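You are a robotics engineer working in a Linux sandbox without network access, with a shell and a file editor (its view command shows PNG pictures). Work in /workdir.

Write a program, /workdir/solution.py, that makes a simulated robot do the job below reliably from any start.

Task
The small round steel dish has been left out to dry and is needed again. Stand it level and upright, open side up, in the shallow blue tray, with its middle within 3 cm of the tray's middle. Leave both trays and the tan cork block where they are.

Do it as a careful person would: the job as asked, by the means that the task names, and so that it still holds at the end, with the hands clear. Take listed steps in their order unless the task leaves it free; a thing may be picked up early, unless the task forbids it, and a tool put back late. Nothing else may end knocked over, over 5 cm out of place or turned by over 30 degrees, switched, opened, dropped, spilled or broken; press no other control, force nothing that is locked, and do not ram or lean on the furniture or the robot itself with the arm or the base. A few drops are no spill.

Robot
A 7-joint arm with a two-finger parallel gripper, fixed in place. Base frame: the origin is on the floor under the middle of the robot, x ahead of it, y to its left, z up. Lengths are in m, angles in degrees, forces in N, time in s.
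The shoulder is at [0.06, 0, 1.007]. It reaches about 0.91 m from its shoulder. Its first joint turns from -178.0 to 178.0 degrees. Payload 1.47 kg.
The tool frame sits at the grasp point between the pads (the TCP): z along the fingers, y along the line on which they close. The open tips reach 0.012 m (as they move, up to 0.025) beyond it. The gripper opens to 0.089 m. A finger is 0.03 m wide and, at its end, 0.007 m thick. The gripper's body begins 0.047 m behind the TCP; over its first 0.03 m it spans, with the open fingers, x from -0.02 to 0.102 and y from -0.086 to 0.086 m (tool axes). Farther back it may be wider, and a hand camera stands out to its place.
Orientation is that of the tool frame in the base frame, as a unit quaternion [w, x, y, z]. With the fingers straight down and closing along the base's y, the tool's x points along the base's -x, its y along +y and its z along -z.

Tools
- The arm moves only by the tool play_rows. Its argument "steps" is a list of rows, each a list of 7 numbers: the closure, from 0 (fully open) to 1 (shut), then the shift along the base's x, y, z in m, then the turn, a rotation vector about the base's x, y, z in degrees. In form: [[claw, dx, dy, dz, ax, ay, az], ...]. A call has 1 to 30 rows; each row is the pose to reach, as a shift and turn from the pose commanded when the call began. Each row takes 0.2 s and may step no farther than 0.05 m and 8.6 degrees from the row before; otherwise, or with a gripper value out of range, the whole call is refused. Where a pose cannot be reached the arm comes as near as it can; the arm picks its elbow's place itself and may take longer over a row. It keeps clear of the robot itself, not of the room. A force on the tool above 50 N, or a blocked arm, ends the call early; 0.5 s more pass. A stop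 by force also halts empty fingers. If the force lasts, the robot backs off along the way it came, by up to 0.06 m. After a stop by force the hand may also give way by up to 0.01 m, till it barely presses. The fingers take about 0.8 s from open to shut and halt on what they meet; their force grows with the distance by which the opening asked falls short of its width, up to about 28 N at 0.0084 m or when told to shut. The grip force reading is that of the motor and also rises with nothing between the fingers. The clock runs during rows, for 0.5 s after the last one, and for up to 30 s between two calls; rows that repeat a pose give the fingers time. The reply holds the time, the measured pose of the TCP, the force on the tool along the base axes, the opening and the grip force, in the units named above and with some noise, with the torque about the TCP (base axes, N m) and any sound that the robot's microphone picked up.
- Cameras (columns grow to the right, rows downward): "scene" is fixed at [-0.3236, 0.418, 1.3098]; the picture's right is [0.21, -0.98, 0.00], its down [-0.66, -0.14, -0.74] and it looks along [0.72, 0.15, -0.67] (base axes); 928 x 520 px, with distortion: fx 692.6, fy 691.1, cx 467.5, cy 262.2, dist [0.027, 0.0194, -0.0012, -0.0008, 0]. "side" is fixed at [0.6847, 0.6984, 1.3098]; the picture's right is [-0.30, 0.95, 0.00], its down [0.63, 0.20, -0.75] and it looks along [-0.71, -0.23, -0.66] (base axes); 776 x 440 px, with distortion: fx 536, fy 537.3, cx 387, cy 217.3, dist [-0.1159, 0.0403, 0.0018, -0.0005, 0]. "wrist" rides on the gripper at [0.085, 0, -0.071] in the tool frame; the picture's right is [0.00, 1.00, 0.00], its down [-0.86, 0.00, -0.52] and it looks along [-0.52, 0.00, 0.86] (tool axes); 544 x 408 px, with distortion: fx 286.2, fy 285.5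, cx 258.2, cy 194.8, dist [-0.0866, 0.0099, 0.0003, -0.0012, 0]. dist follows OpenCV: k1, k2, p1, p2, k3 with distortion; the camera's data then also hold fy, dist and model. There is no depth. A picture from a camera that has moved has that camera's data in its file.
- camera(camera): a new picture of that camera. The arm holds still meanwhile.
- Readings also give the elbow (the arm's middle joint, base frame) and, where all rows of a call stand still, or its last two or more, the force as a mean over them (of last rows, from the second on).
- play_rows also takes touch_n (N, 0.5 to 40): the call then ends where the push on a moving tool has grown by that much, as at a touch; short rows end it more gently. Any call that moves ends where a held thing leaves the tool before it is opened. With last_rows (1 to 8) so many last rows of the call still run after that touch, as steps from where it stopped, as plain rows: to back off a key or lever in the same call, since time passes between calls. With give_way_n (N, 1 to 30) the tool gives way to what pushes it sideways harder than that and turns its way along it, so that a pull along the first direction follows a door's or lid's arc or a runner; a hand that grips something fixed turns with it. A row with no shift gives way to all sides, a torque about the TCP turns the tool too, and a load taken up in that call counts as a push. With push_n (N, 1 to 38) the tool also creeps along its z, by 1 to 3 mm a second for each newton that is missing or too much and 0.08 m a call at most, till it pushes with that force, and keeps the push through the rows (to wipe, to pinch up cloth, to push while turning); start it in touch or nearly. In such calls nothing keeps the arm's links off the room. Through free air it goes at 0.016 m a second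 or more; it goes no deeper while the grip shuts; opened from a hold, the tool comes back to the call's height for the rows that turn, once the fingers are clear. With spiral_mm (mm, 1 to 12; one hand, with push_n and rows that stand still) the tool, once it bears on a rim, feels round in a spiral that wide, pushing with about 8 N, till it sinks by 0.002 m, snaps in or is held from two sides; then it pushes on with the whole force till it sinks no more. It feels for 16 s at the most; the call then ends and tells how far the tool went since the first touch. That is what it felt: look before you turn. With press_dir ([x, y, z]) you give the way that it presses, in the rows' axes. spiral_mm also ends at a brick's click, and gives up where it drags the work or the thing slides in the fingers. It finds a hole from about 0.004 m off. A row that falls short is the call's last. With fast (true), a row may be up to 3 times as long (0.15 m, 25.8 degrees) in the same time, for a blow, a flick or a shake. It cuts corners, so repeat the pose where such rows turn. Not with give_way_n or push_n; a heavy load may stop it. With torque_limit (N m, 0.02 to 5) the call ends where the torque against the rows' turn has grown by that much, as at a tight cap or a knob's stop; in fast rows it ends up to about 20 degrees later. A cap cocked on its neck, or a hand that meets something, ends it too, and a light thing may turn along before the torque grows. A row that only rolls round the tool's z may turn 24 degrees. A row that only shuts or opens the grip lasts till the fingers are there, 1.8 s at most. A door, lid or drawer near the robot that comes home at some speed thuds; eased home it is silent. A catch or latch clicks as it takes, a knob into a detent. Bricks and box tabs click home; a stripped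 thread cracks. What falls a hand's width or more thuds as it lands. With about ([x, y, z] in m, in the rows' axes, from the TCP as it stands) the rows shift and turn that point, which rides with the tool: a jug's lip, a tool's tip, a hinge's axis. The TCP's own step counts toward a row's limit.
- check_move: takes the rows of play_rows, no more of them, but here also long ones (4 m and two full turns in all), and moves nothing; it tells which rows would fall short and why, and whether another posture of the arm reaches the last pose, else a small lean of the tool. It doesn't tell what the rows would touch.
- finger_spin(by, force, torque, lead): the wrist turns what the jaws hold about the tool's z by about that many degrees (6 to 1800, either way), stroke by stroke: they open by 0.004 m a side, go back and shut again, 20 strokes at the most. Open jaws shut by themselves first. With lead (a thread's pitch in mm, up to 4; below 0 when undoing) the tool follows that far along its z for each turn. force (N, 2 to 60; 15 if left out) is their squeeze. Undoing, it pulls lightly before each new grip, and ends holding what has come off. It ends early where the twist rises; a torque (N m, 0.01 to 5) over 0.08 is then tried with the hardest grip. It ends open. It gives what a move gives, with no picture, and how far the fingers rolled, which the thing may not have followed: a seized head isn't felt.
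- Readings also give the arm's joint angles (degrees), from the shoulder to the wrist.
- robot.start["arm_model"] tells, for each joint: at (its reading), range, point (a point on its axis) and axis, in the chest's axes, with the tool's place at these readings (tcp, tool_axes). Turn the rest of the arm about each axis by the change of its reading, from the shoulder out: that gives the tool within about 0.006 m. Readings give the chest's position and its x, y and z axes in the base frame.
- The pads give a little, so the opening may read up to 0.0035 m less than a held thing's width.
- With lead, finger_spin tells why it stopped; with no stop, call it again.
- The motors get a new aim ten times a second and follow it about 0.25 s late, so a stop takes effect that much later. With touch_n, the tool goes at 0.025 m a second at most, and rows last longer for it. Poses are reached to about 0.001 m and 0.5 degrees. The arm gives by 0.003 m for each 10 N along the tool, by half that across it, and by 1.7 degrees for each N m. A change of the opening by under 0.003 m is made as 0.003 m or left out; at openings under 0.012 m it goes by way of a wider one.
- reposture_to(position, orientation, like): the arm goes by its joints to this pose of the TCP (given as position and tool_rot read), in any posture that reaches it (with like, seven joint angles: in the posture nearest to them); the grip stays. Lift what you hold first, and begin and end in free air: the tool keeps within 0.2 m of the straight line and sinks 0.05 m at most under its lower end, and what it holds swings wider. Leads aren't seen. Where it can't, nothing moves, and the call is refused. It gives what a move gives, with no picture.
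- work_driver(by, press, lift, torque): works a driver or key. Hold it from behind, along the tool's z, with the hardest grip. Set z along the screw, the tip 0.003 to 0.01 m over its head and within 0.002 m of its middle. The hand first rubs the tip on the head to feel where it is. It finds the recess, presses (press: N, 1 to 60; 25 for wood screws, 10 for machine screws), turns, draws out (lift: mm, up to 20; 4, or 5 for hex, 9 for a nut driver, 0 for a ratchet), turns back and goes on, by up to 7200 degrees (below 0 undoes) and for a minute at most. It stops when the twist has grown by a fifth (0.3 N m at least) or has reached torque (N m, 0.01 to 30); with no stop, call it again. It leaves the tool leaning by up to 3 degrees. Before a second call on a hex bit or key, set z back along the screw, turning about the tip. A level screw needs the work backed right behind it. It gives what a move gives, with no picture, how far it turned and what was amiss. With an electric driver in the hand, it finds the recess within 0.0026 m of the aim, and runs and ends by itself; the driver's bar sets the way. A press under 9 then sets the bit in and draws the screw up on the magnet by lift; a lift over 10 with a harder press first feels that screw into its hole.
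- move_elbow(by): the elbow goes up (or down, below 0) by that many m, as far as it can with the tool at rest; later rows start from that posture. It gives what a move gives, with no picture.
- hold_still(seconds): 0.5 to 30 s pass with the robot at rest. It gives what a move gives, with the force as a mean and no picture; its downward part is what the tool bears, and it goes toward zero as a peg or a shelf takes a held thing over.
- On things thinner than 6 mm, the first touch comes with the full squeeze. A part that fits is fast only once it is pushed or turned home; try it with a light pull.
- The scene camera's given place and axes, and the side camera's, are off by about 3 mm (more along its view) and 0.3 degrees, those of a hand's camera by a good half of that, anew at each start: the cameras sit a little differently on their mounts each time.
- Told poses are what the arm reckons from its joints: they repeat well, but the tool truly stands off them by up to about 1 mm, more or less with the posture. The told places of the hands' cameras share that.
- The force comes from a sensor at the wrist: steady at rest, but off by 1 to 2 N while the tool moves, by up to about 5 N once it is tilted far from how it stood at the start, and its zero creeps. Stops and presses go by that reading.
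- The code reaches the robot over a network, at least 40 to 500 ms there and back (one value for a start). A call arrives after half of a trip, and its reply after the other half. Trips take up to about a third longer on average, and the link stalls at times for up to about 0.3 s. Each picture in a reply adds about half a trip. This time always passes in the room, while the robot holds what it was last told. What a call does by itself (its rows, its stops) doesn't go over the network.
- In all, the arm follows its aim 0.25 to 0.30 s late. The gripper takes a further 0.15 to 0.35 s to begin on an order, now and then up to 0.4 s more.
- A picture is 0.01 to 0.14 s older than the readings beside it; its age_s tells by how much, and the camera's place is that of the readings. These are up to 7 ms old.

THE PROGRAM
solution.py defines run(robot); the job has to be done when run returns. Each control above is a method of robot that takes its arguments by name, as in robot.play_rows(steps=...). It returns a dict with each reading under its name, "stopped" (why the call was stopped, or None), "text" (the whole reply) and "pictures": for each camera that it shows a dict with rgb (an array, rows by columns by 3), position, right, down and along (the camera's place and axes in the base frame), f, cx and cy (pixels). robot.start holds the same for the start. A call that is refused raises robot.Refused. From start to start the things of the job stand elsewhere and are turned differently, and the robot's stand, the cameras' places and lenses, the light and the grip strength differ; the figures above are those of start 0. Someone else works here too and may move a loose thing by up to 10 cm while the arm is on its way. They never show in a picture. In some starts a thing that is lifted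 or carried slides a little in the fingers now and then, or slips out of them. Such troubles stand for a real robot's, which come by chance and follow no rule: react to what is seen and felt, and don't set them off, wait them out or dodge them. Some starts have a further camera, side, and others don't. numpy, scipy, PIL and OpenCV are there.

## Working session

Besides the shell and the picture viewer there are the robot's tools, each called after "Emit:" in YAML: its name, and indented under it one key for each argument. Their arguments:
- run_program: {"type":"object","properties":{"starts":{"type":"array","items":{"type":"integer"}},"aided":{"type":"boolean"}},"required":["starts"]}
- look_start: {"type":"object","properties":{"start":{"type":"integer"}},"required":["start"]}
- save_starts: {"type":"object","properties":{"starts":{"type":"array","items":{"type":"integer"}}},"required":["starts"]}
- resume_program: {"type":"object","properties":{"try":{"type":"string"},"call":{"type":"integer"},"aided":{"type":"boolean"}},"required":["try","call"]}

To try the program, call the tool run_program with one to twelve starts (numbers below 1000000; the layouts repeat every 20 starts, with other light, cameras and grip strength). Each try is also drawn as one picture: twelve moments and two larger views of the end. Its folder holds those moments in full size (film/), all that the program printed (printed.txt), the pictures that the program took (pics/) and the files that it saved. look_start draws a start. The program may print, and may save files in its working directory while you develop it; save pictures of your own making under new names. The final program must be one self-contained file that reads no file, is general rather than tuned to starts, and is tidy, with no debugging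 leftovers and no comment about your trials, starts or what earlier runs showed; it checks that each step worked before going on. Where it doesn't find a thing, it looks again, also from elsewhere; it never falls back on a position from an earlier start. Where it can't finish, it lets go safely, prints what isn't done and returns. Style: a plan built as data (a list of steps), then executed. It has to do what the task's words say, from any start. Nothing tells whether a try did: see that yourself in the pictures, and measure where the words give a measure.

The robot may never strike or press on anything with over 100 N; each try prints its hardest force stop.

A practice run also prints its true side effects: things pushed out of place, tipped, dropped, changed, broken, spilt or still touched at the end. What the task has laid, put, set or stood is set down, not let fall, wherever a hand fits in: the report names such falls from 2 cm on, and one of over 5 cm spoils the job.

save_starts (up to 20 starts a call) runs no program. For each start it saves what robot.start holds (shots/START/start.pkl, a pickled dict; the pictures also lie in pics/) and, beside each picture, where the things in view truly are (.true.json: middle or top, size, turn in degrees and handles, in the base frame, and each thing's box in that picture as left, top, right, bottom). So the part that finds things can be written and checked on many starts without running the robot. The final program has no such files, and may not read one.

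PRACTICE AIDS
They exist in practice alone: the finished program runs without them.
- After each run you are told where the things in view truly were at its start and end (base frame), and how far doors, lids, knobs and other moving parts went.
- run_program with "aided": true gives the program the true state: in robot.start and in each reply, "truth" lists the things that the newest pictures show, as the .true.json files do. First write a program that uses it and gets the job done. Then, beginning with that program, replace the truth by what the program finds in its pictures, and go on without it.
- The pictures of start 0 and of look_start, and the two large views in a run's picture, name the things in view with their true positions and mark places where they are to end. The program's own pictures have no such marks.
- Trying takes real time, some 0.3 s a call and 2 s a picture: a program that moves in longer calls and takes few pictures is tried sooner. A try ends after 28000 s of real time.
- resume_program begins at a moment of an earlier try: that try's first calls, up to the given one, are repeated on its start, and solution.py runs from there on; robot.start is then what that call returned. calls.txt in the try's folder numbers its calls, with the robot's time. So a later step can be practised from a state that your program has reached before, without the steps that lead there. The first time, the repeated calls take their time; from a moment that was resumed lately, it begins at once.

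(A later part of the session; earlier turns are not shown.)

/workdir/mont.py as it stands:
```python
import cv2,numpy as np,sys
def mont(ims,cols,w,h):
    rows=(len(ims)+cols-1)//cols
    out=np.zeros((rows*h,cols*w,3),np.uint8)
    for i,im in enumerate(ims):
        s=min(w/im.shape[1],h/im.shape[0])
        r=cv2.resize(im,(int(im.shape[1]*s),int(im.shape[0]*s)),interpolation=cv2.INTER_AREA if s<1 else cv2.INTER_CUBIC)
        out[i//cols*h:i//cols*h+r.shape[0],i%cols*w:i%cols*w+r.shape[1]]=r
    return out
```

View /workdir/v/m_scene.png

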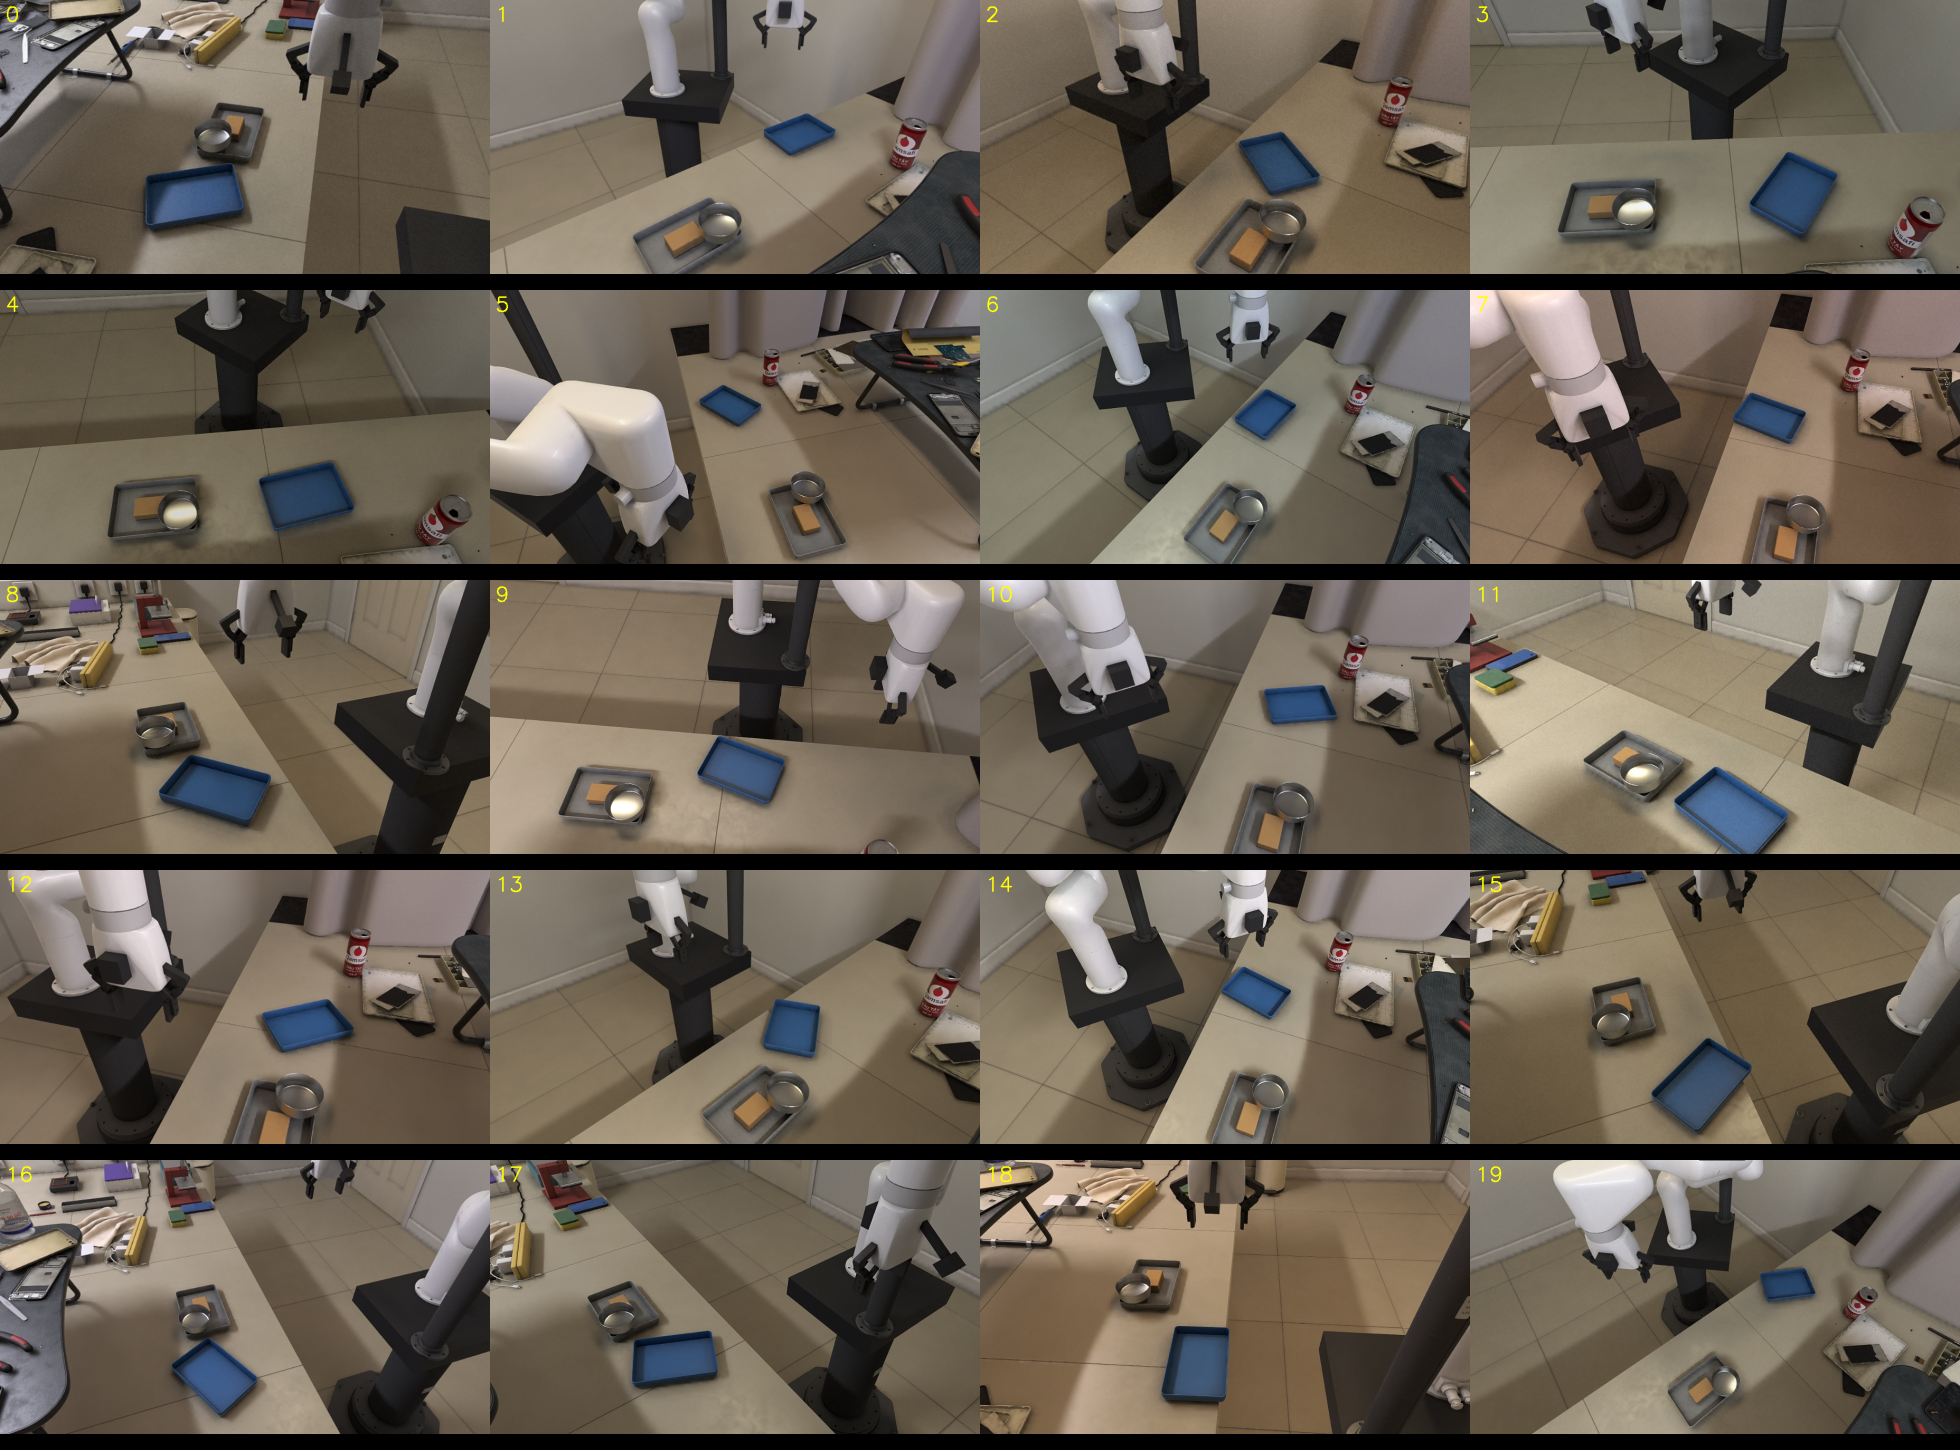

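View /workdir/v/m_wrist.png

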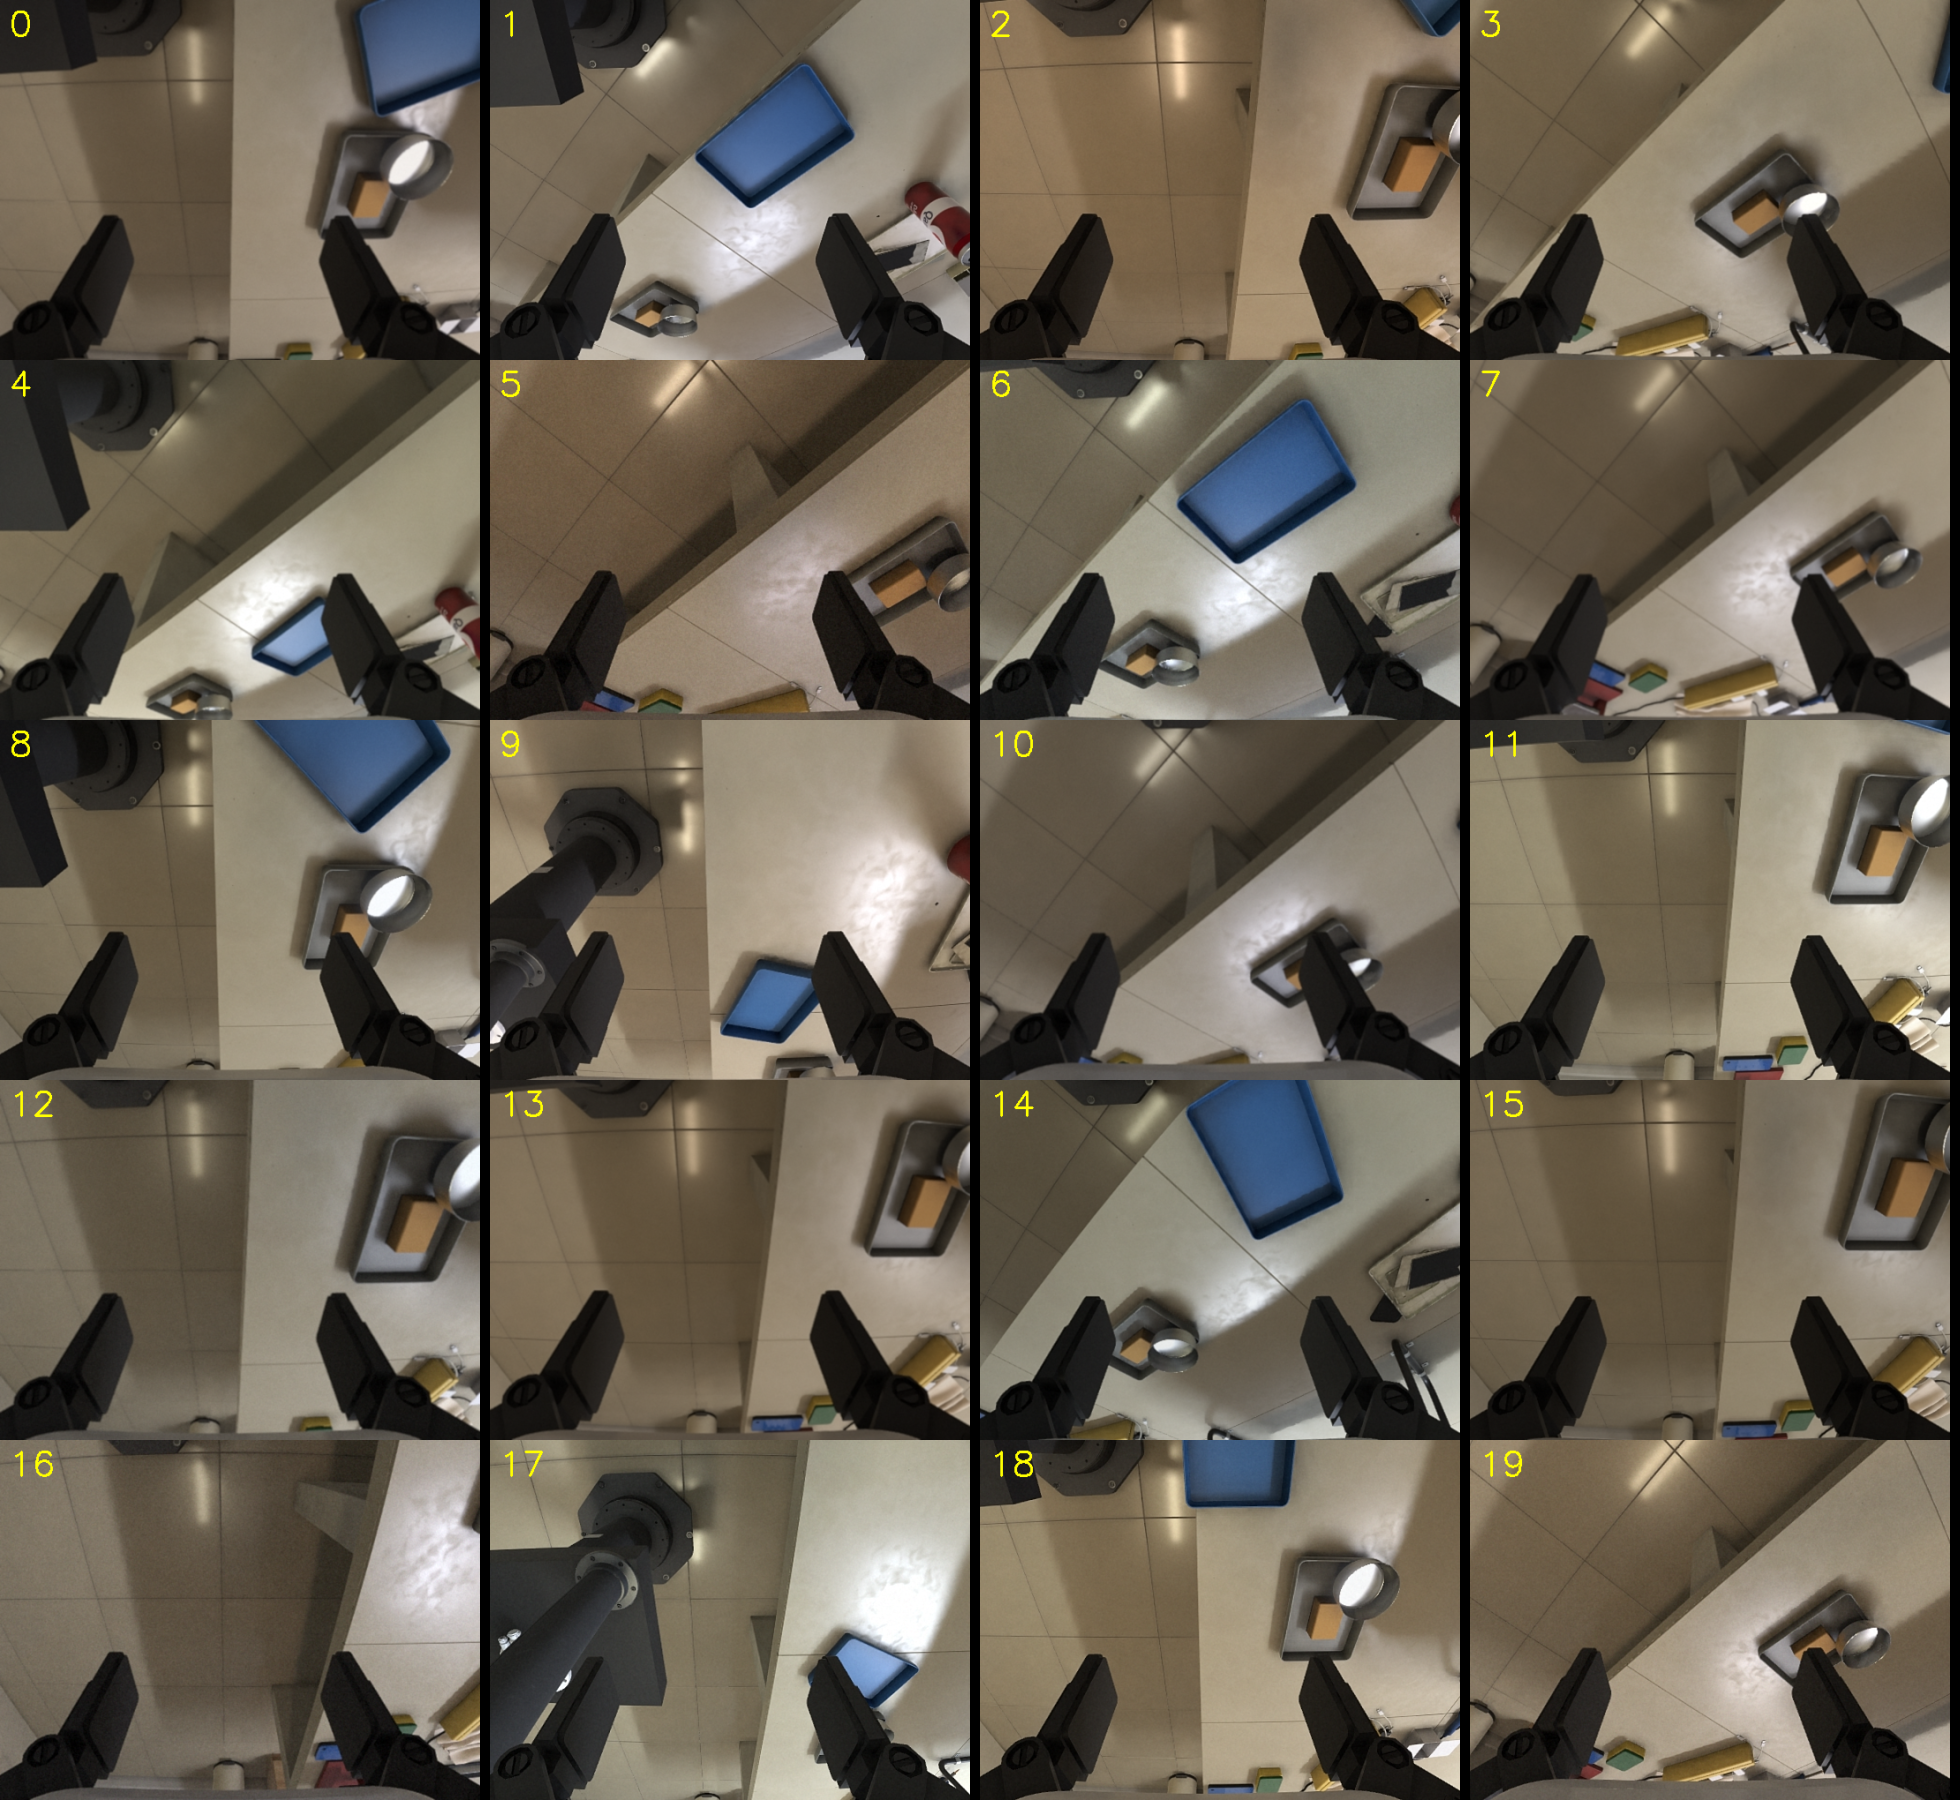

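View /workdir/v/m_side.png

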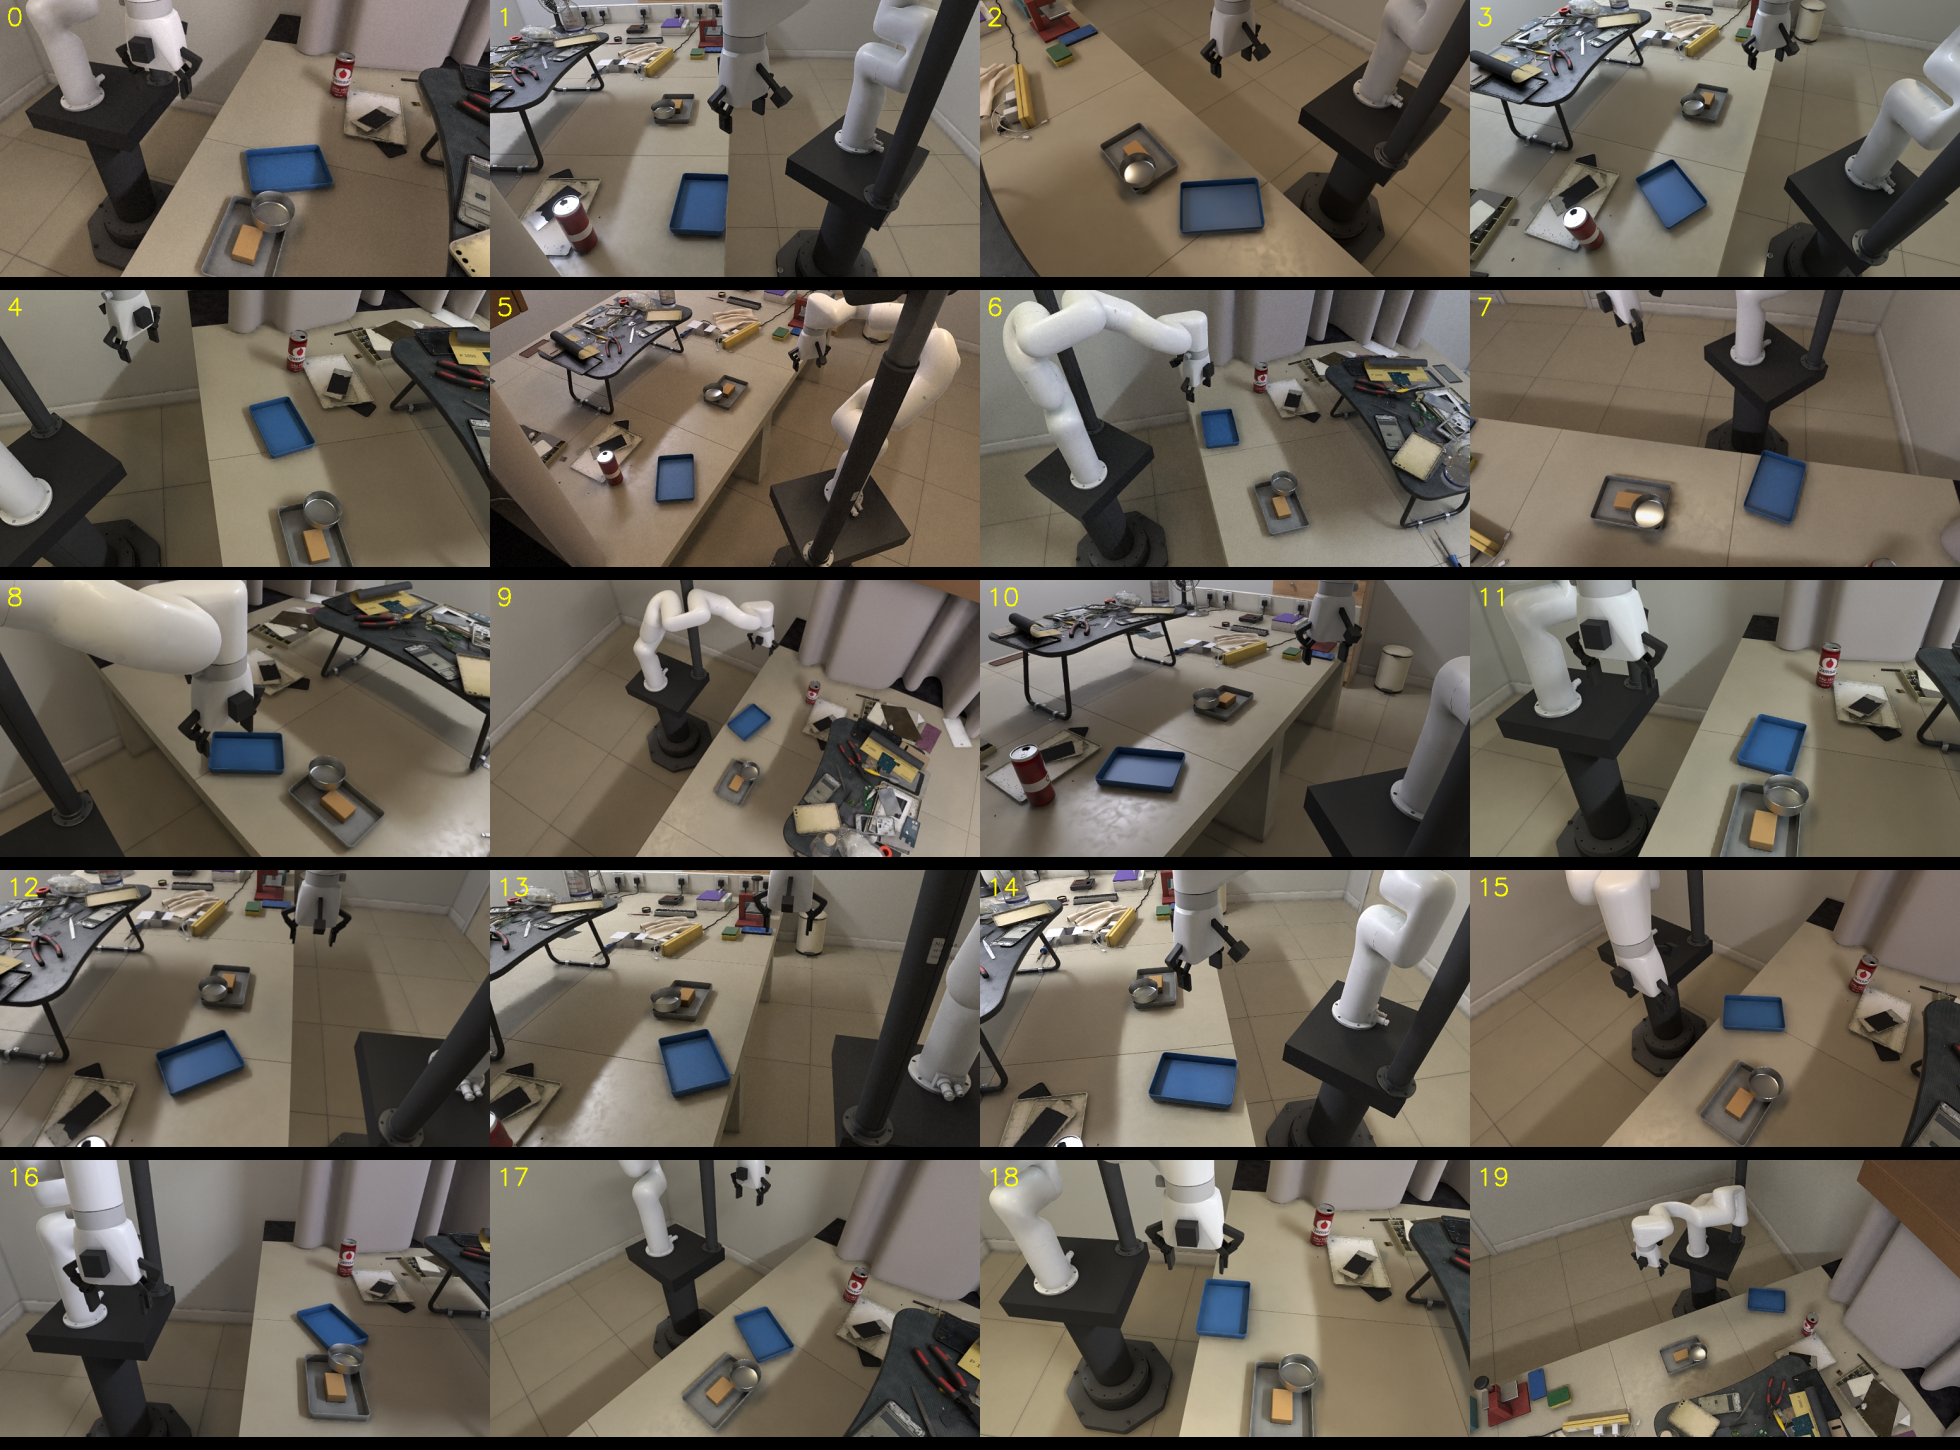

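```bash
cd /workdir; python3 -c "
from mont import *
import json
ims=[]
for s,cam in [(0,'scene'),(2,'scene'),(3,'scene'),(4,'scene'),(8,'scene'),(12,'scene'),(11,'side'),(10,'side'),(13,'side'),(8,'wrist'),(18,'wrist'),(1,'wrist')]:
    im=cv2.imread(f'shots/{s}/pics/000_{cam}.png')
    T=[t for t in json.load(open(f'shots/{s}/pics/000_{cam}.true.json'))['things'] if 'dish' in t['name']]
    if not T: continue
    l,t,r,b=T[0]['box']; cx,cy=(l+r)//2,(t+b)//2; h=int((r-l)*0.95)
    ims.append(cv2.getRectSubPix(im,(2*h,2*h),(cx,cy)))
cv2.imwrite('v/z.png',mont(ims,4,450,450))
"
```

```text
(no output)
```

View /workdir/v/z.png

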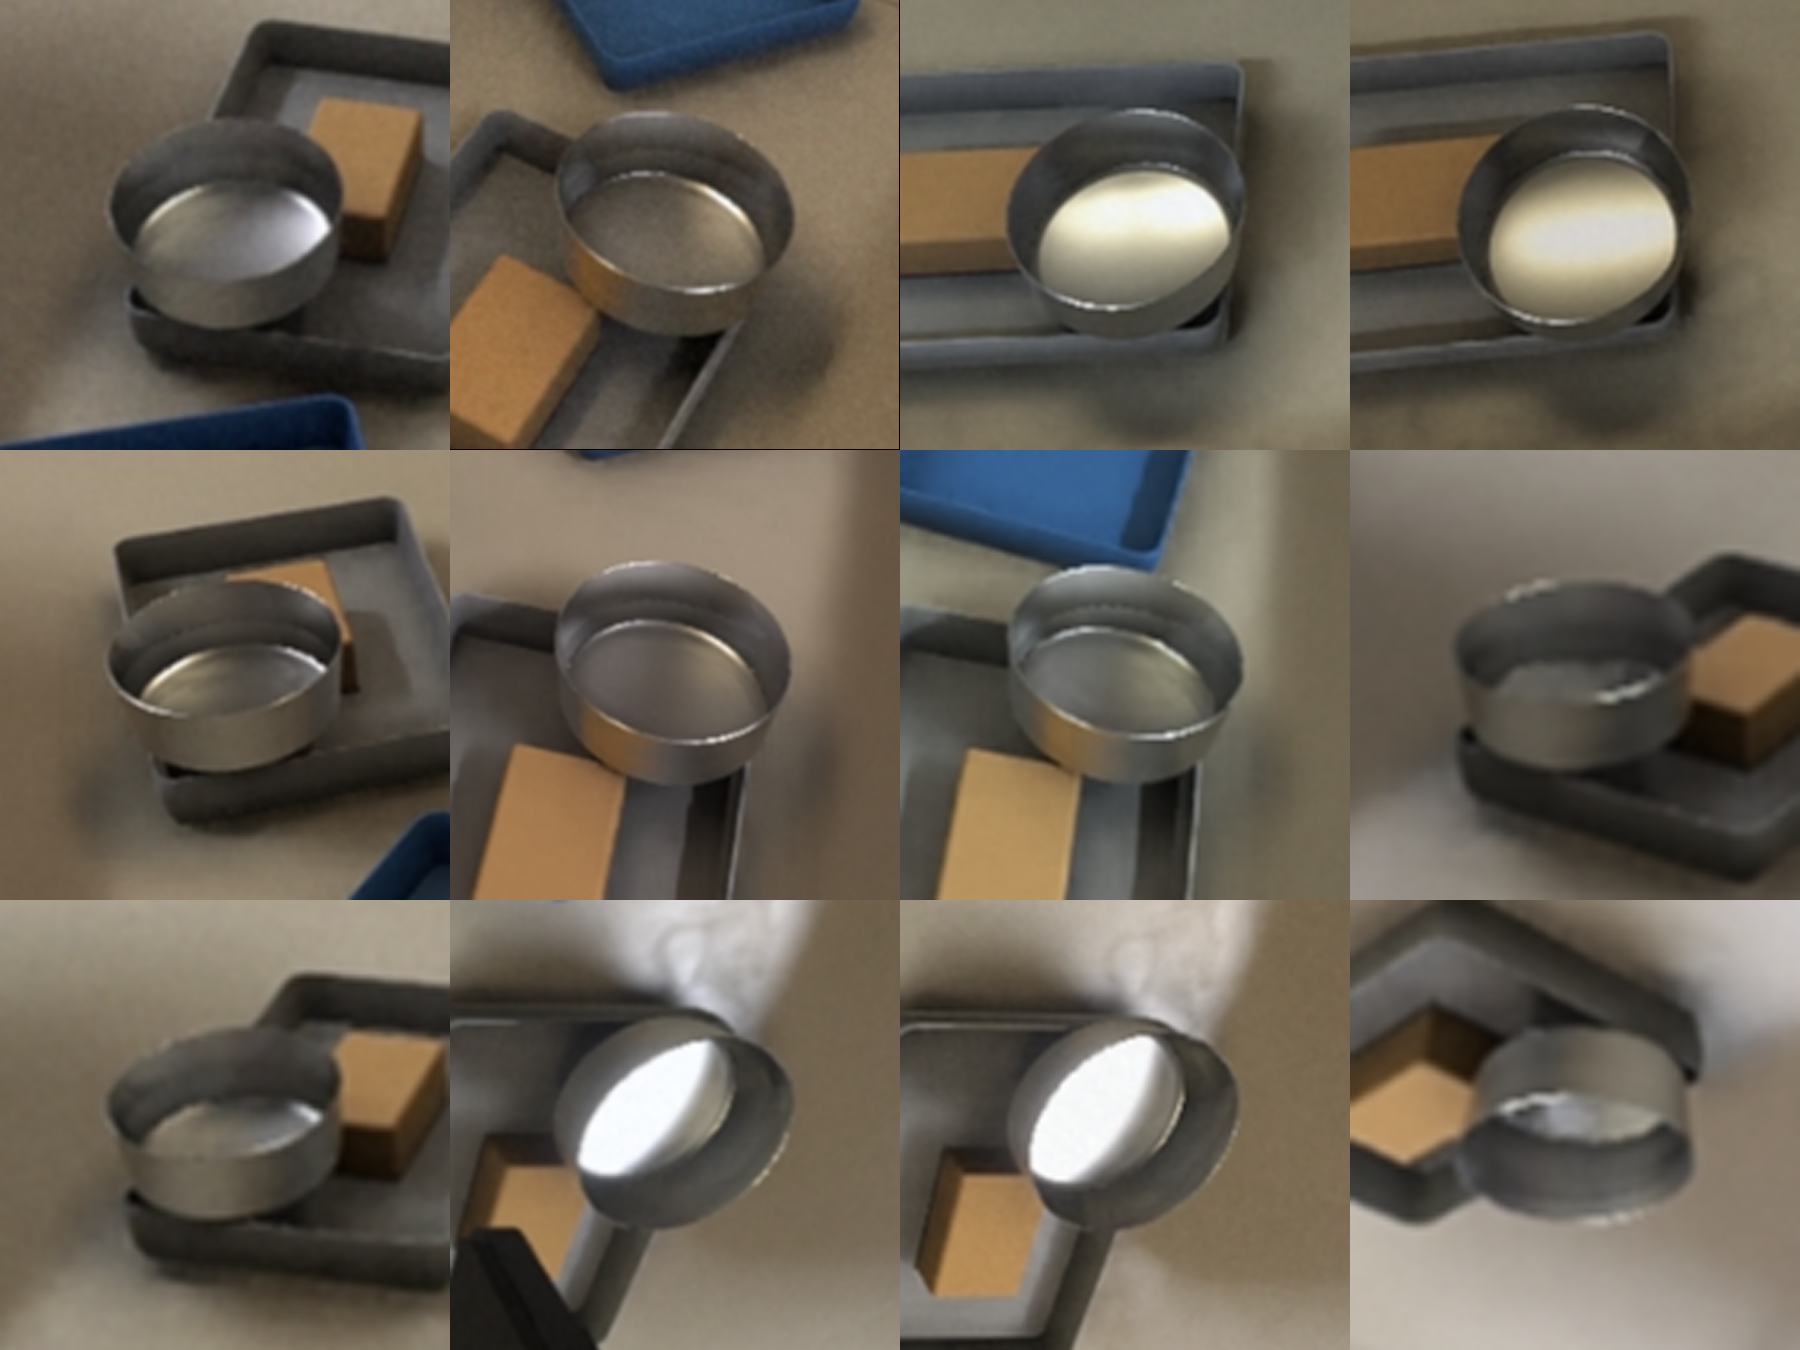

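```bash
cd /workdir; cat > solution.py <<'E'
import numpy as np, pickle
from scipy.spatial.transform import Rotation as Rot

def Rof(r):
    w,x,y,z=r['tool_rot']; return Rot.from_quat([x,y,z,w])
def down(psi):
    c,s=np.cos(psi),np.sin(psi)
    return Rot.from_matrix(np.array([[c,s,0],[s,-c,0],[0,0,-1]]).T)

def run(robot):
    S={'r':robot.start,'claw':0.0}; T={}; log=[]
    def note(r,tag):
        for t in r.get('truth',[]) if isinstance(r.get('truth'),list) else r.get('truth',{}).get('things',[]): T[t['name']]=t
        print(tag,r.get('t'),r.get('position'),r.get('wrist_force'),r.get('torque'),r.get('opening'),r.get('gripper_force'),r.get('joint angles'),r['stopped'],list(r.get('pictures',{})))
        if 'position' in r: S['r']=r
        log.append((tag,r))
    def go(p,R,claw=None,v=0.04,tag='',**kw):
        if claw is not None: S['claw']=claw
        d=np.array(p)-S['r']['position']; rv=(R*Rof(S['r']).inv()).as_rotvec(degrees=True)
        n=int(min(30,max(1,np.ceil(np.linalg.norm(d)/v),np.ceil(np.linalg.norm(rv)/8))))
        rows=[[S['claw'],*(d*k/n),*(rv*k/n)] for k in range(1,n+1)]
        r=robot.play_rows(steps=[[float(a) for a in x] for x in rows],**kw); note(r,tag); return r
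    def pic(c,tag):
        r=robot.camera(camera=c); note(r,tag+' '+c); return r
    note(robot.start,'start')
    print(robot.start.get('truth'))
    dish=np.array(T['steel alcohol dish']['centre']); tray=np.array(T['board tray']['top']); ty=np.radians(T['board tray']['yaw'])
    az=np.arctan2(dish[1],dish[0]-0.06); u=np.array([np.cos(az),np.sin(az),0])
    R=down(az+np.pi/2)
    g=dish-0.043*u; g[2]=dish[2]+0.016+0.003
    d=g+[0,0,0.12]-S['r']['position']
    r=robot.check_move(steps=[[0,*map(float,d),0,0,0],[0,*map(float,d+0.3*u),0,0,0]]); print({k:v for k,v in r.items() if k not in('pictures','truth')})
    r=go(g+[0,0,0.14],R,tag='hover'); print(r['text']); print(r.keys())
    r=pic('wrist','hover'); print(r['text']); print(r.keys())
    go(g+[0,0,0.06],R,claw=0.65,tag='low'); pic('wrist','low')
    print(T['steel alcohol dish'])
    dish=np.array(T['steel alcohol dish']['centre']); g=dish-0.043*u; g[2]=dish[2]+0.016+0.003
    go(g+[0,0,0.04],R,tag='low')
    note(robot.hold_still(seconds=1),'still')
    go(g,R,tag='down',touch_n=4,v=0.01); pic('wrist','down')
    go(g,R,claw=1,tag='shut'); pic('wrist','shut');print(T['steel alcohol dish'])
    go(g+[0,0,0.03],R,tag='lift',v=0.01); r=robot.hold_still(seconds=1);note(r,'still');print(r['text'])
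    pic('wrist','lift'); pic('scene','lift');print(T['steel alcohol dish'])
    tray=np.array(T['board tray']['top']); ty=np.radians(T['board tray']['yaw'])
    a2=az+(ty-az+np.pi/2)%np.pi-np.pi/2; u2=np.array([np.cos(a2),np.sin(a2),0]); R2=down(a2+np.pi/2)
    p=tray-0.043*u2; p[2]=g[2]+0.03
    go(p,R2,tag='carry',v=0.025); note(robot.hold_still(seconds=1),'still'); pic('wrist','carry'); pic('scene','carry');print(T['steel alcohol dish'],T['board tray'])
    p[2]=tray[2]+0.035+0.012
    go(p,R2,tag='lower',v=0.015)
    p[2]-=0.02
    r=go(p,R2,tag='touch',touch_n=3,v=0.004); print(r['text']); note(robot.hold_still(seconds=1),'still'); pic('wrist','set');print(T['steel alcohol dish'])
    p=np.array(S['r']['position'])
    go(p,R2,claw=0.75,tag='open')
    go(p+[0,0,0.12],R2,tag='up'); pic('wrist','up');print(T['steel alcohol dish'])
    go(p+[0,0,0.12],R2,claw=1,tag='emptyshut'); pic('wrist','emptyshut')
    pickle.dump(log,open('log.pkl','wb'))
E
```

```text
(no output)
```

Emit:
run_program:
  starts: [0]
  aided: true

```text
start 0: the program ran to its end; ended at 28 s after 28 calls; force stops 0; side effects: none; picture: runs/002_start0/film.png
truly, at the start (base frame, m): steel alcohol dish middle [0.28, 0.63, 0.742], turned 0.0 degrees; board tray top [0.125, 0.63, 0.702], turned 114.0 degrees; cork sanding block middle [0.348, 0.6, 0.715], turned 0.0 degrees; grey scrap tray middle [0.34, 0.6, 0.712], turned 0.0 degrees; blue board tray middle [0.125, 0.63, 0.712], turned 114.0 degrees
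truly, at the end (base frame, m): steel alcohol dish middle [0.127, 0.627, 0.718], turned 38.0 degrees; board tray top [0.125, 0.63, 0.702], turned 114.0 degrees; blue board tray middle [0.125, 0.63, 0.712], turned 114.0 degrees; grey scrap tray middle [0.34, 0.6, 0.712], turned 0.0 degrees; cork sanding block middle [0.348, 0.598, 0.715], turned 1.0 degrees; small ivory phone shell middle [-0.101, 0.829, 0.709], turned -5.0 degrees; foil tape strip middle [0.271, 0.935, 0.952], turned -16.0 degrees; black phone back cover middle [-0.067, 0.859, 0.702], turned 38.0 degrees; white backlight panel middle [-0.126, 0.817, 0.713], turned -38.0 degrees; charging board middle [0.252, 0.957, 0.954], turned -16.0 degrees; foil tape tail middle [0.276, 0.954, 0.952], turned to -0.2 degrees (shut 0.0, open 100.0); stripped phone frame middle [0.312, 0.94, 0.953], turned -16.0 degrees; curved tweezers middle [0.236, 0.984, 0.951], turned 35.0 degrees; curved tweezers arm middle [0.225, 0.981, 0.956], turned to -0.0 degrees (shut 0.0, open 4.0); brass stud middle [0.018, 0.971, 0.954], turned 143.0 degrees; pliers handle middle [0.141, 0.989, 0.963], turned to 0.0 degrees (shut 0.0, open 38.0)
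truly, parts that move: foil tape tail turns from 0 (shut) to 100 (open) degrees: -0.2 at the start, -0.2 to -0.2 on the way, -0.2 at the end; foil tape tail turns from 0 (shut) to 100 (open) degrees: 0.2 at the start, 0.2 to 0.2 on the way, 0.2 at the end; curved tweezers arm turns from 0 (shut) to 4 (open) degrees: -0 at the start, -0 to -0 on the way, -0 at the end; pliers handle turns from 0 (shut) to 38 (open) degrees: 0 at the start, 0 to 0 on the way, 0 at the end; straight tweezers arm turns from 0 (shut) to 4 (open) degrees: -0 at the start, -0 to -0 on the way, -0 at the end; foil tape tail turns from 0 (shut) to 100 (open) degrees: -0.2 at the start, -0.2 to -0.2 on the way, -0.2 at the end
.5908, 0.7908] [0.0, 0.0, -0.6] [-0.02, 0.0, 0.0] 0.0062 27.5 [72.5, 37.0, 11.4, 95.8, -9.4, 48.3, -116.1] None []
carry wrist None None None None None None None None ['wrist']
carry scene None None None None None None None None ['scene']
{'name': 'steel alcohol dish', 'centre': [0.128, 0.626, 0.767], 'size': [0.088, 0.086, 0.032], 'yaw': 42.0, 'tilt': 8, 'foot_top_z': [0.744, 0.79]} {'name': 'board tray', 'top': [0.125, 0.63, 0.702], 'size': [0.176, 0.116], 'yaw': 114.0}
lower 19.5 [0.143, 0.5907, 0.7493] [0.4, 0.3, -0.2] [-0.06, 0.05, 0.0] 0.0062 27.5 [72.5, 41.2, 11.1, 96.5, -10.7, 43.1, -115.3] None []
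touch 20.7 [0.1425, 0.5913, 0.7477] [0.1, -0.1, -0.4] [-0.02, 0.0, 0.0] 0.0062 27.5 [72.5, 41.6, 11.2, 96.3, -11.0, 43.1, -115.1] stopped in row 3: the force on the tool changed by as much as was asked; the commanded pose now lies on the row's line, as far along as the tool got []
t: 20.7
position: [0.1425, 0.5913, 0.7477]
tool_rot: [0.001, -0.208, 0.978, 0.0]
wrist_force: [0.1, -0.1, -0.4]
torque: [-0.02, 0.0, 0.0]
opening: 0.0062
gripper_force: 27.5
joint angles: [72.5, 41.6, 11.2, 96.3, -11.0, 43.1, -115.1]
elbow: [0.1199, 0.225, 1.192]
joints allow a turn about the tool's z of: [230.0, -80.0]
chest position: [-0.0001, -0.0002, 1.0069]
chest axes: [[1.0, 0.0, 0.0], [0.0, 1.0, 0.0], [0.0, 0.0, 1.0]]
stopped in row 3: the force on the tool changed by as much as was asked; the commanded pose now lies on the row's line, as far along as the tool got
still 22.4 [0.1424, 0.5913, 0.7476] [0.1, 0.0, -0.1] [0.0, 0.02, 0.0] 0.0062 27.9 [72.5, 41.6, 11.2, 96.4, -10.9, 43.0, -115.1] None []
set wrist None None None None None None None None ['wrist']
{'name': 'steel alcohol dish', 'centre': [0.127, 0.626, 0.723], 'size': [0.088, 0.086, 0.032], 'yaw': 39.0, 'tilt': 8, 'foot_top_z': [0.701, 0.745]}
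open 24.0 [0.1427, 0.5913, 0.7474] [-0.1, 0.2, 0.0] [-0.04, -0.01, 0.0] 0.0218 0.2 [72.3, 42.0, 11.4, 95.6, -10.7, 44.0, -115.5] None []
up 25.7 [0.1421, 0.5908, 0.8682] [-0.1, 0.0, 0.0] [-0.01, -0.01, 0.0] 0.0218 0.1 [70.0, 30.5, 14.9, 93.1, -8.9, 57.5, -116.4] None []
up wrist None None None None None None None None ['wrist']
{'name': 'steel alcohol dish', 'centre': [0.127, 0.627, 0.718], 'size': [0.088, 0.086, 0.032], 'yaw': 38.0, 'tilt': 0, 'foot_top_z': [0.702, 0.734]}
emptyshut 27.4 [0.1417, 0.5918, 0.8666] [0.0, 0.1, 0.0] [-0.01, 0.0, 0.0] 0.0 23.2 [70.1, 30.8, 14.8, 92.8, -8.9, 57.5, -115.9] None []
emptyshut wrist None None None None None None None None ['wrist']
```

```bash
cd /workdir; ls runs/002_start0 runs/002_start0/pics; cut -c1-420 runs/002_start0/printed.txt | head -70; cat runs/002_start0/calls.txt | cut -c1-150 | head -12
```

```text
runs/002_start0:
calls.txt
film
film.png
log.pkl
pics
printed.txt
solution.py

runs/002_start0/pics:
000_scene.json
000_scene.png
000_side.json
000_side.png
000_wrist.json
000_wrist.png
003_wrist.json
003_wrist.png
005_wrist.json
005_wrist.png
010_wrist.json
010_wrist.png
012_wrist.json
012_wrist.png
016_wrist.json
016_wrist.png
017_scene.json
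017_scene.png
020_wrist.json
020_wrist.png
021_scene.json
021_scene.png
025_wrist.json
025_wrist.png
029_wrist.json
029_wrist.png
031_wrist.json
031_wrist.png
start 0.0 [0.207, 0.3826, 0.9492] [0.0, 0.0, 0.0] [0.0, 0.0, 0.0] 0.0889 0.0 [67.5, -10.1, 1.4, 130.9, 0.3, 59.2, -111.3] None ['scene', 'wrist', 'side']
[{'name': 'steel alcohol dish', 'centre': [0.28, 0.63, 0.742], 'size': [0.088, 0.086, 0.032], 'yaw': 0.0, 'tilt': 3, 'foot_top_z': [0.723, 0.761]}, {'name': 'board tray', 'top': [0.125, 0.63, 0.702], 'size': [0.176, 0.116], 'yaw': 114.0}, {'name': 'cork sanding block', 'centre': [0.348, 0.6, 0.715], 'size': [0.07, 0.044, 0.026], 'yaw': 0.0, 'tilt': 0, 'foot_top_z': [0.702, 0.728]}, {'name': 'grey scrap tray', 'centre
{'stopped': None, 'text': 'would fall short: row 2 (row 2: the arm is stretched; short by 0.211 m and 0.0 degrees; no clear posture reaches the last pose from here)', 'would fall short': 'row 2 (row 2: the arm is stretched; short by 0.211 m and 0.0 degrees; no clear posture reaches the last pose from here)'}
hover 2.0 [0.2659, 0.5903, 0.9012] [0.1, 0.2, 0.2] [-0.02, 0.01, 0.0] 0.0889 0.0 [68.6, 33.5, 3.0, 81.5, -2.0, 64.8, -88.8] None []
t: 2.0
position: [0.2659, 0.5903, 0.9012]
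tool_rot: [0.001, 0.168, 0.986, 0.001]
wrist_force: [0.1, 0.2, 0.2]
torque: [-0.02, 0.01, 0.0]
opening: 0.0889
gripper_force: 0.0
joint angles: [68.6, 33.5, 3.0, 81.5, -2.0, 64.8, -88.8]
elbow: [0.1319, 0.1919, 1.222]
joints allow a turn about the tool's z of: [290.0, -90.0]
chest position: [-0.0001, -0.0002, 1.0069]
chest axes: [[1.0, 0.0, 0.0], [0.0, 1.0, 0.0], [0.0, 0.0, 1.0]]
dict_keys(['stopped', 'text', 't', 'position', 'tool_rot', 'wrist_force', 'torque', 'opening', 'gripper_force', 'joint angles', 'elbow', "joints allow a turn about the tool's z of", 'chest position', 'chest axes', 'truth', 'pictures'])
hover wrist None None None None None None None None ['wrist']
taken
dict_keys(['stopped', 'text', 'taken', 'truth', 'pictures'])
low 3.7 [0.2655, 0.5881, 0.8199] [0.1, 0.1, 0.0] [-0.02, 0.01, 0.0] 0.0312 0.1 [69.5, 38.7, 1.5, 86.8, -0.8, 54.8, -89.4] None []
low wrist None None None None None None None None ['wrist']
{'name': 'steel alcohol dish', 'centre': [0.28, 0.63, 0.742], 'size': [0.088, 0.086, 0.032], 'yaw': 0.0, 'tilt': 3, 'foot_top_z': [0.723, 0.761]}
low 5.0 [0.2655, 0.5893, 0.8016] [0.2, 0.1, -0.1] [-0.02, 0.02, 0.0] 0.0312 0.1 [69.6, 40.3, 1.5, 87.4, -1.5, 52.2, -89.4] None []
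still 6.6 [0.2658, 0.5894, 0.8019] [0.1, 0.0, 0.0] [0.0, 0.01, 0.0] 0.0312 0.0 [69.6, 40.3, 1.5, 87.4, -1.5, 52.2, -89.4] None []
down 8.9 [0.266, 0.5897, 0.7607] [0.0, 0.1, 0.0] [-0.01, 0.01, 0.0] 0.0312 0.0 [69.1, 44.6, 2.0, 87.4, -1.6, 48.3, -89.0] None []
down wrist None None None None None None None None ['wrist']
shut 10.6 [0.2665, 0.5913, 0.7655] [-0.4, -0.6, 4.9] [0.19, -0.16, 0.02] 0.0066 27.4 [69.5, 43.7, 1.7, 88.2, -2.1, 47.3, -88.6] None []
shut wrist None None None None None None None None ['wrist']
{'name': 'steel alcohol dish', 'centre': [0.28, 0.627, 0.742], 'size': [0.088, 0.086, 0.032], 'yaw': -1.0, 'tilt': 7, 'foot_top_z': [0.72, 0.765]}
lift 12.1 [0.2649, 0.5871, 0.7869] [0.0, 0.2, -0.8] [-0.05, 0.02, -0.01] 0.0062 27.5 [68.9, 41.5, 2.4, 87.9, -1.8, 51.1, -88.8] None []
still 13.7 [0.265, 0.5872, 0.7867] [0.0, 0.2, -0.7] [-0.05, 0.0, 0.0] 0.0062 27.9 [68.9, 41.6, 2.4, 87.8, -1.8, 51.0, -88.8] None []
t: 13.7
position: [0.265, 0.5872, 0.7867]
tool_rot: [-0.002, 0.168, 0.986, -0.003]
wrist_force: [0.0, 0.2, -0.7]
mean force: [0.03, 0.06, -0.67]
torque: [-0.05, 0.0, 0.0]
opening: 0.0062
gripper_force: 27.9
joint angles: [68.9, 41.6, 2.4, 87.8, -1.8, 51.0, -88.8]
elbow: [0.1421, 0.219, 1.191]
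chest position: [-0.0001, -0.0002, 1.0069]
chest axes: [[1.0, 0.0, 0.0], [0.0, 1.0, 0.0], [0.0, 0.0, 1.0]]
lift wrist None None None None None None None None ['wrist']
lift scene None None None None None None None None ['scene']
{'name': 'steel alcohol dish', 'centre': [0.278, 0.623, 0.762], 'size': [0.088, 0.086, 0.032], 'yaw': -2.0, 'tilt': 8, 'foot_top_z': [0.739, 0.785]}
carry 16.1 [0.1431, 0.5907, 0.791] [0.3, 0.1, -0.4] [-0.04, 0.04, 0.01] 0.0062 27.6 [72.4, 37.0, 11.4, 95.9, -9.3, 48.2, -116.2] None []
still 17.8 [0.1428, 0.5908, 0.7908] [0.0, 0.0, -0.6] [-0.02, 0.0, 0.0] 0.0062 27.5 [72.5, 37.0, 11.4, 95.8, -9.4, 48.3, -116.1] None []
carry wrist None None None None None None None None ['wrist']
carry scene None None None None None None None None ['scene']
{'name': 'steel alcohol dish', 'centre': [0.128, 0.626, 0.767], 'size': [0.088, 0.086, 0.032], 'yaw': 42.0, 'tilt': 8, 'foot_top_z': [0.744, 0.79]} {'name': 'board tray', 'top': [0.125, 0.63, 0.702], 'size': [0.176, 0.116], 'yaw': 114.0}
lower 19.5 [0.143, 0.5907, 0.7493] [0.4, 0.3, -0.2] [-0.06, 0.05, 0.0] 0.0062 27.5 [72.5, 41.2, 11.1, 96.5, -10.7, 43.1, -115.3] None []
touch 20.7 [0.1425, 0.5913, 0.7477] [0.1, -0.1, -0.4] [-0.02, 0.0, 0.0] 0.0062 27.5 [72.5, 41.6, 11.2, 96.3, -11.0, 43.1, -115.1] stopped in row 3: the force on the tool changed by as much as was asked; the commanded pose now lies on the row's line, as far along as the tool got []
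t: 20.7
position: [0.1425, 0.5913, 0.7477]
tool_rot: [0.001, -0.208, 0.978, 0.0]
wrist_force: [0.1, -0.1, -0.4]
torque: [-0.02, 0.0, 0.0]
opening: 0.0062
gripper_force: 27.5
joint angles: [72.5, 41.6, 11.2, 96.3, -11.0, 43.1, -115.1]
elbow: [0.1199, 0.225, 1.192]
joints allow a turn about the tool's z of: [230.0, -80.0]
chest position: [-0.0001, -0.0002, 1.0069]
chest axes: [[1.0, 0.0, 0.0], [0.0, 1.0, 0.0], [0.0, 0.0, 1.0]]
stopped in row 3: the force on the tool changed by as much as was asked; the commanded pose now lies on the row's line, as far along as the tool got
still 22.4 [0.1424, 0.5913, 0.7476] [0.1, 0.0, -0.1] [0.0, 0.02, 0.0] 0.0062 27.9 [72.5, 41.6, 11.2, 96.4, -10.9, 43.0, -115.1] None []
set wrist None None None None None None None None ['wrist']
{'name': 'steel alcohol dish', 'centre': [0.127, 0.626, 0.723], 'size': [0.088, 0.086, 0.032], 'yaw': 39.0, 'tilt': 8, 'foot_top_z': [0.701, 0.745]}
1 0.1 s check_move
2 2.0 s play_rows
3 2.2 s camera
4 3.7 s play_rows
5 3.8 s camera
6 5.0 s play_rows
7 6.6 s hold_still
8 8.9 s play_rows
9 9.1 s camera
10 10.6 s play_rows
11 10.7 s camera
12 12.1 s play_rows
```

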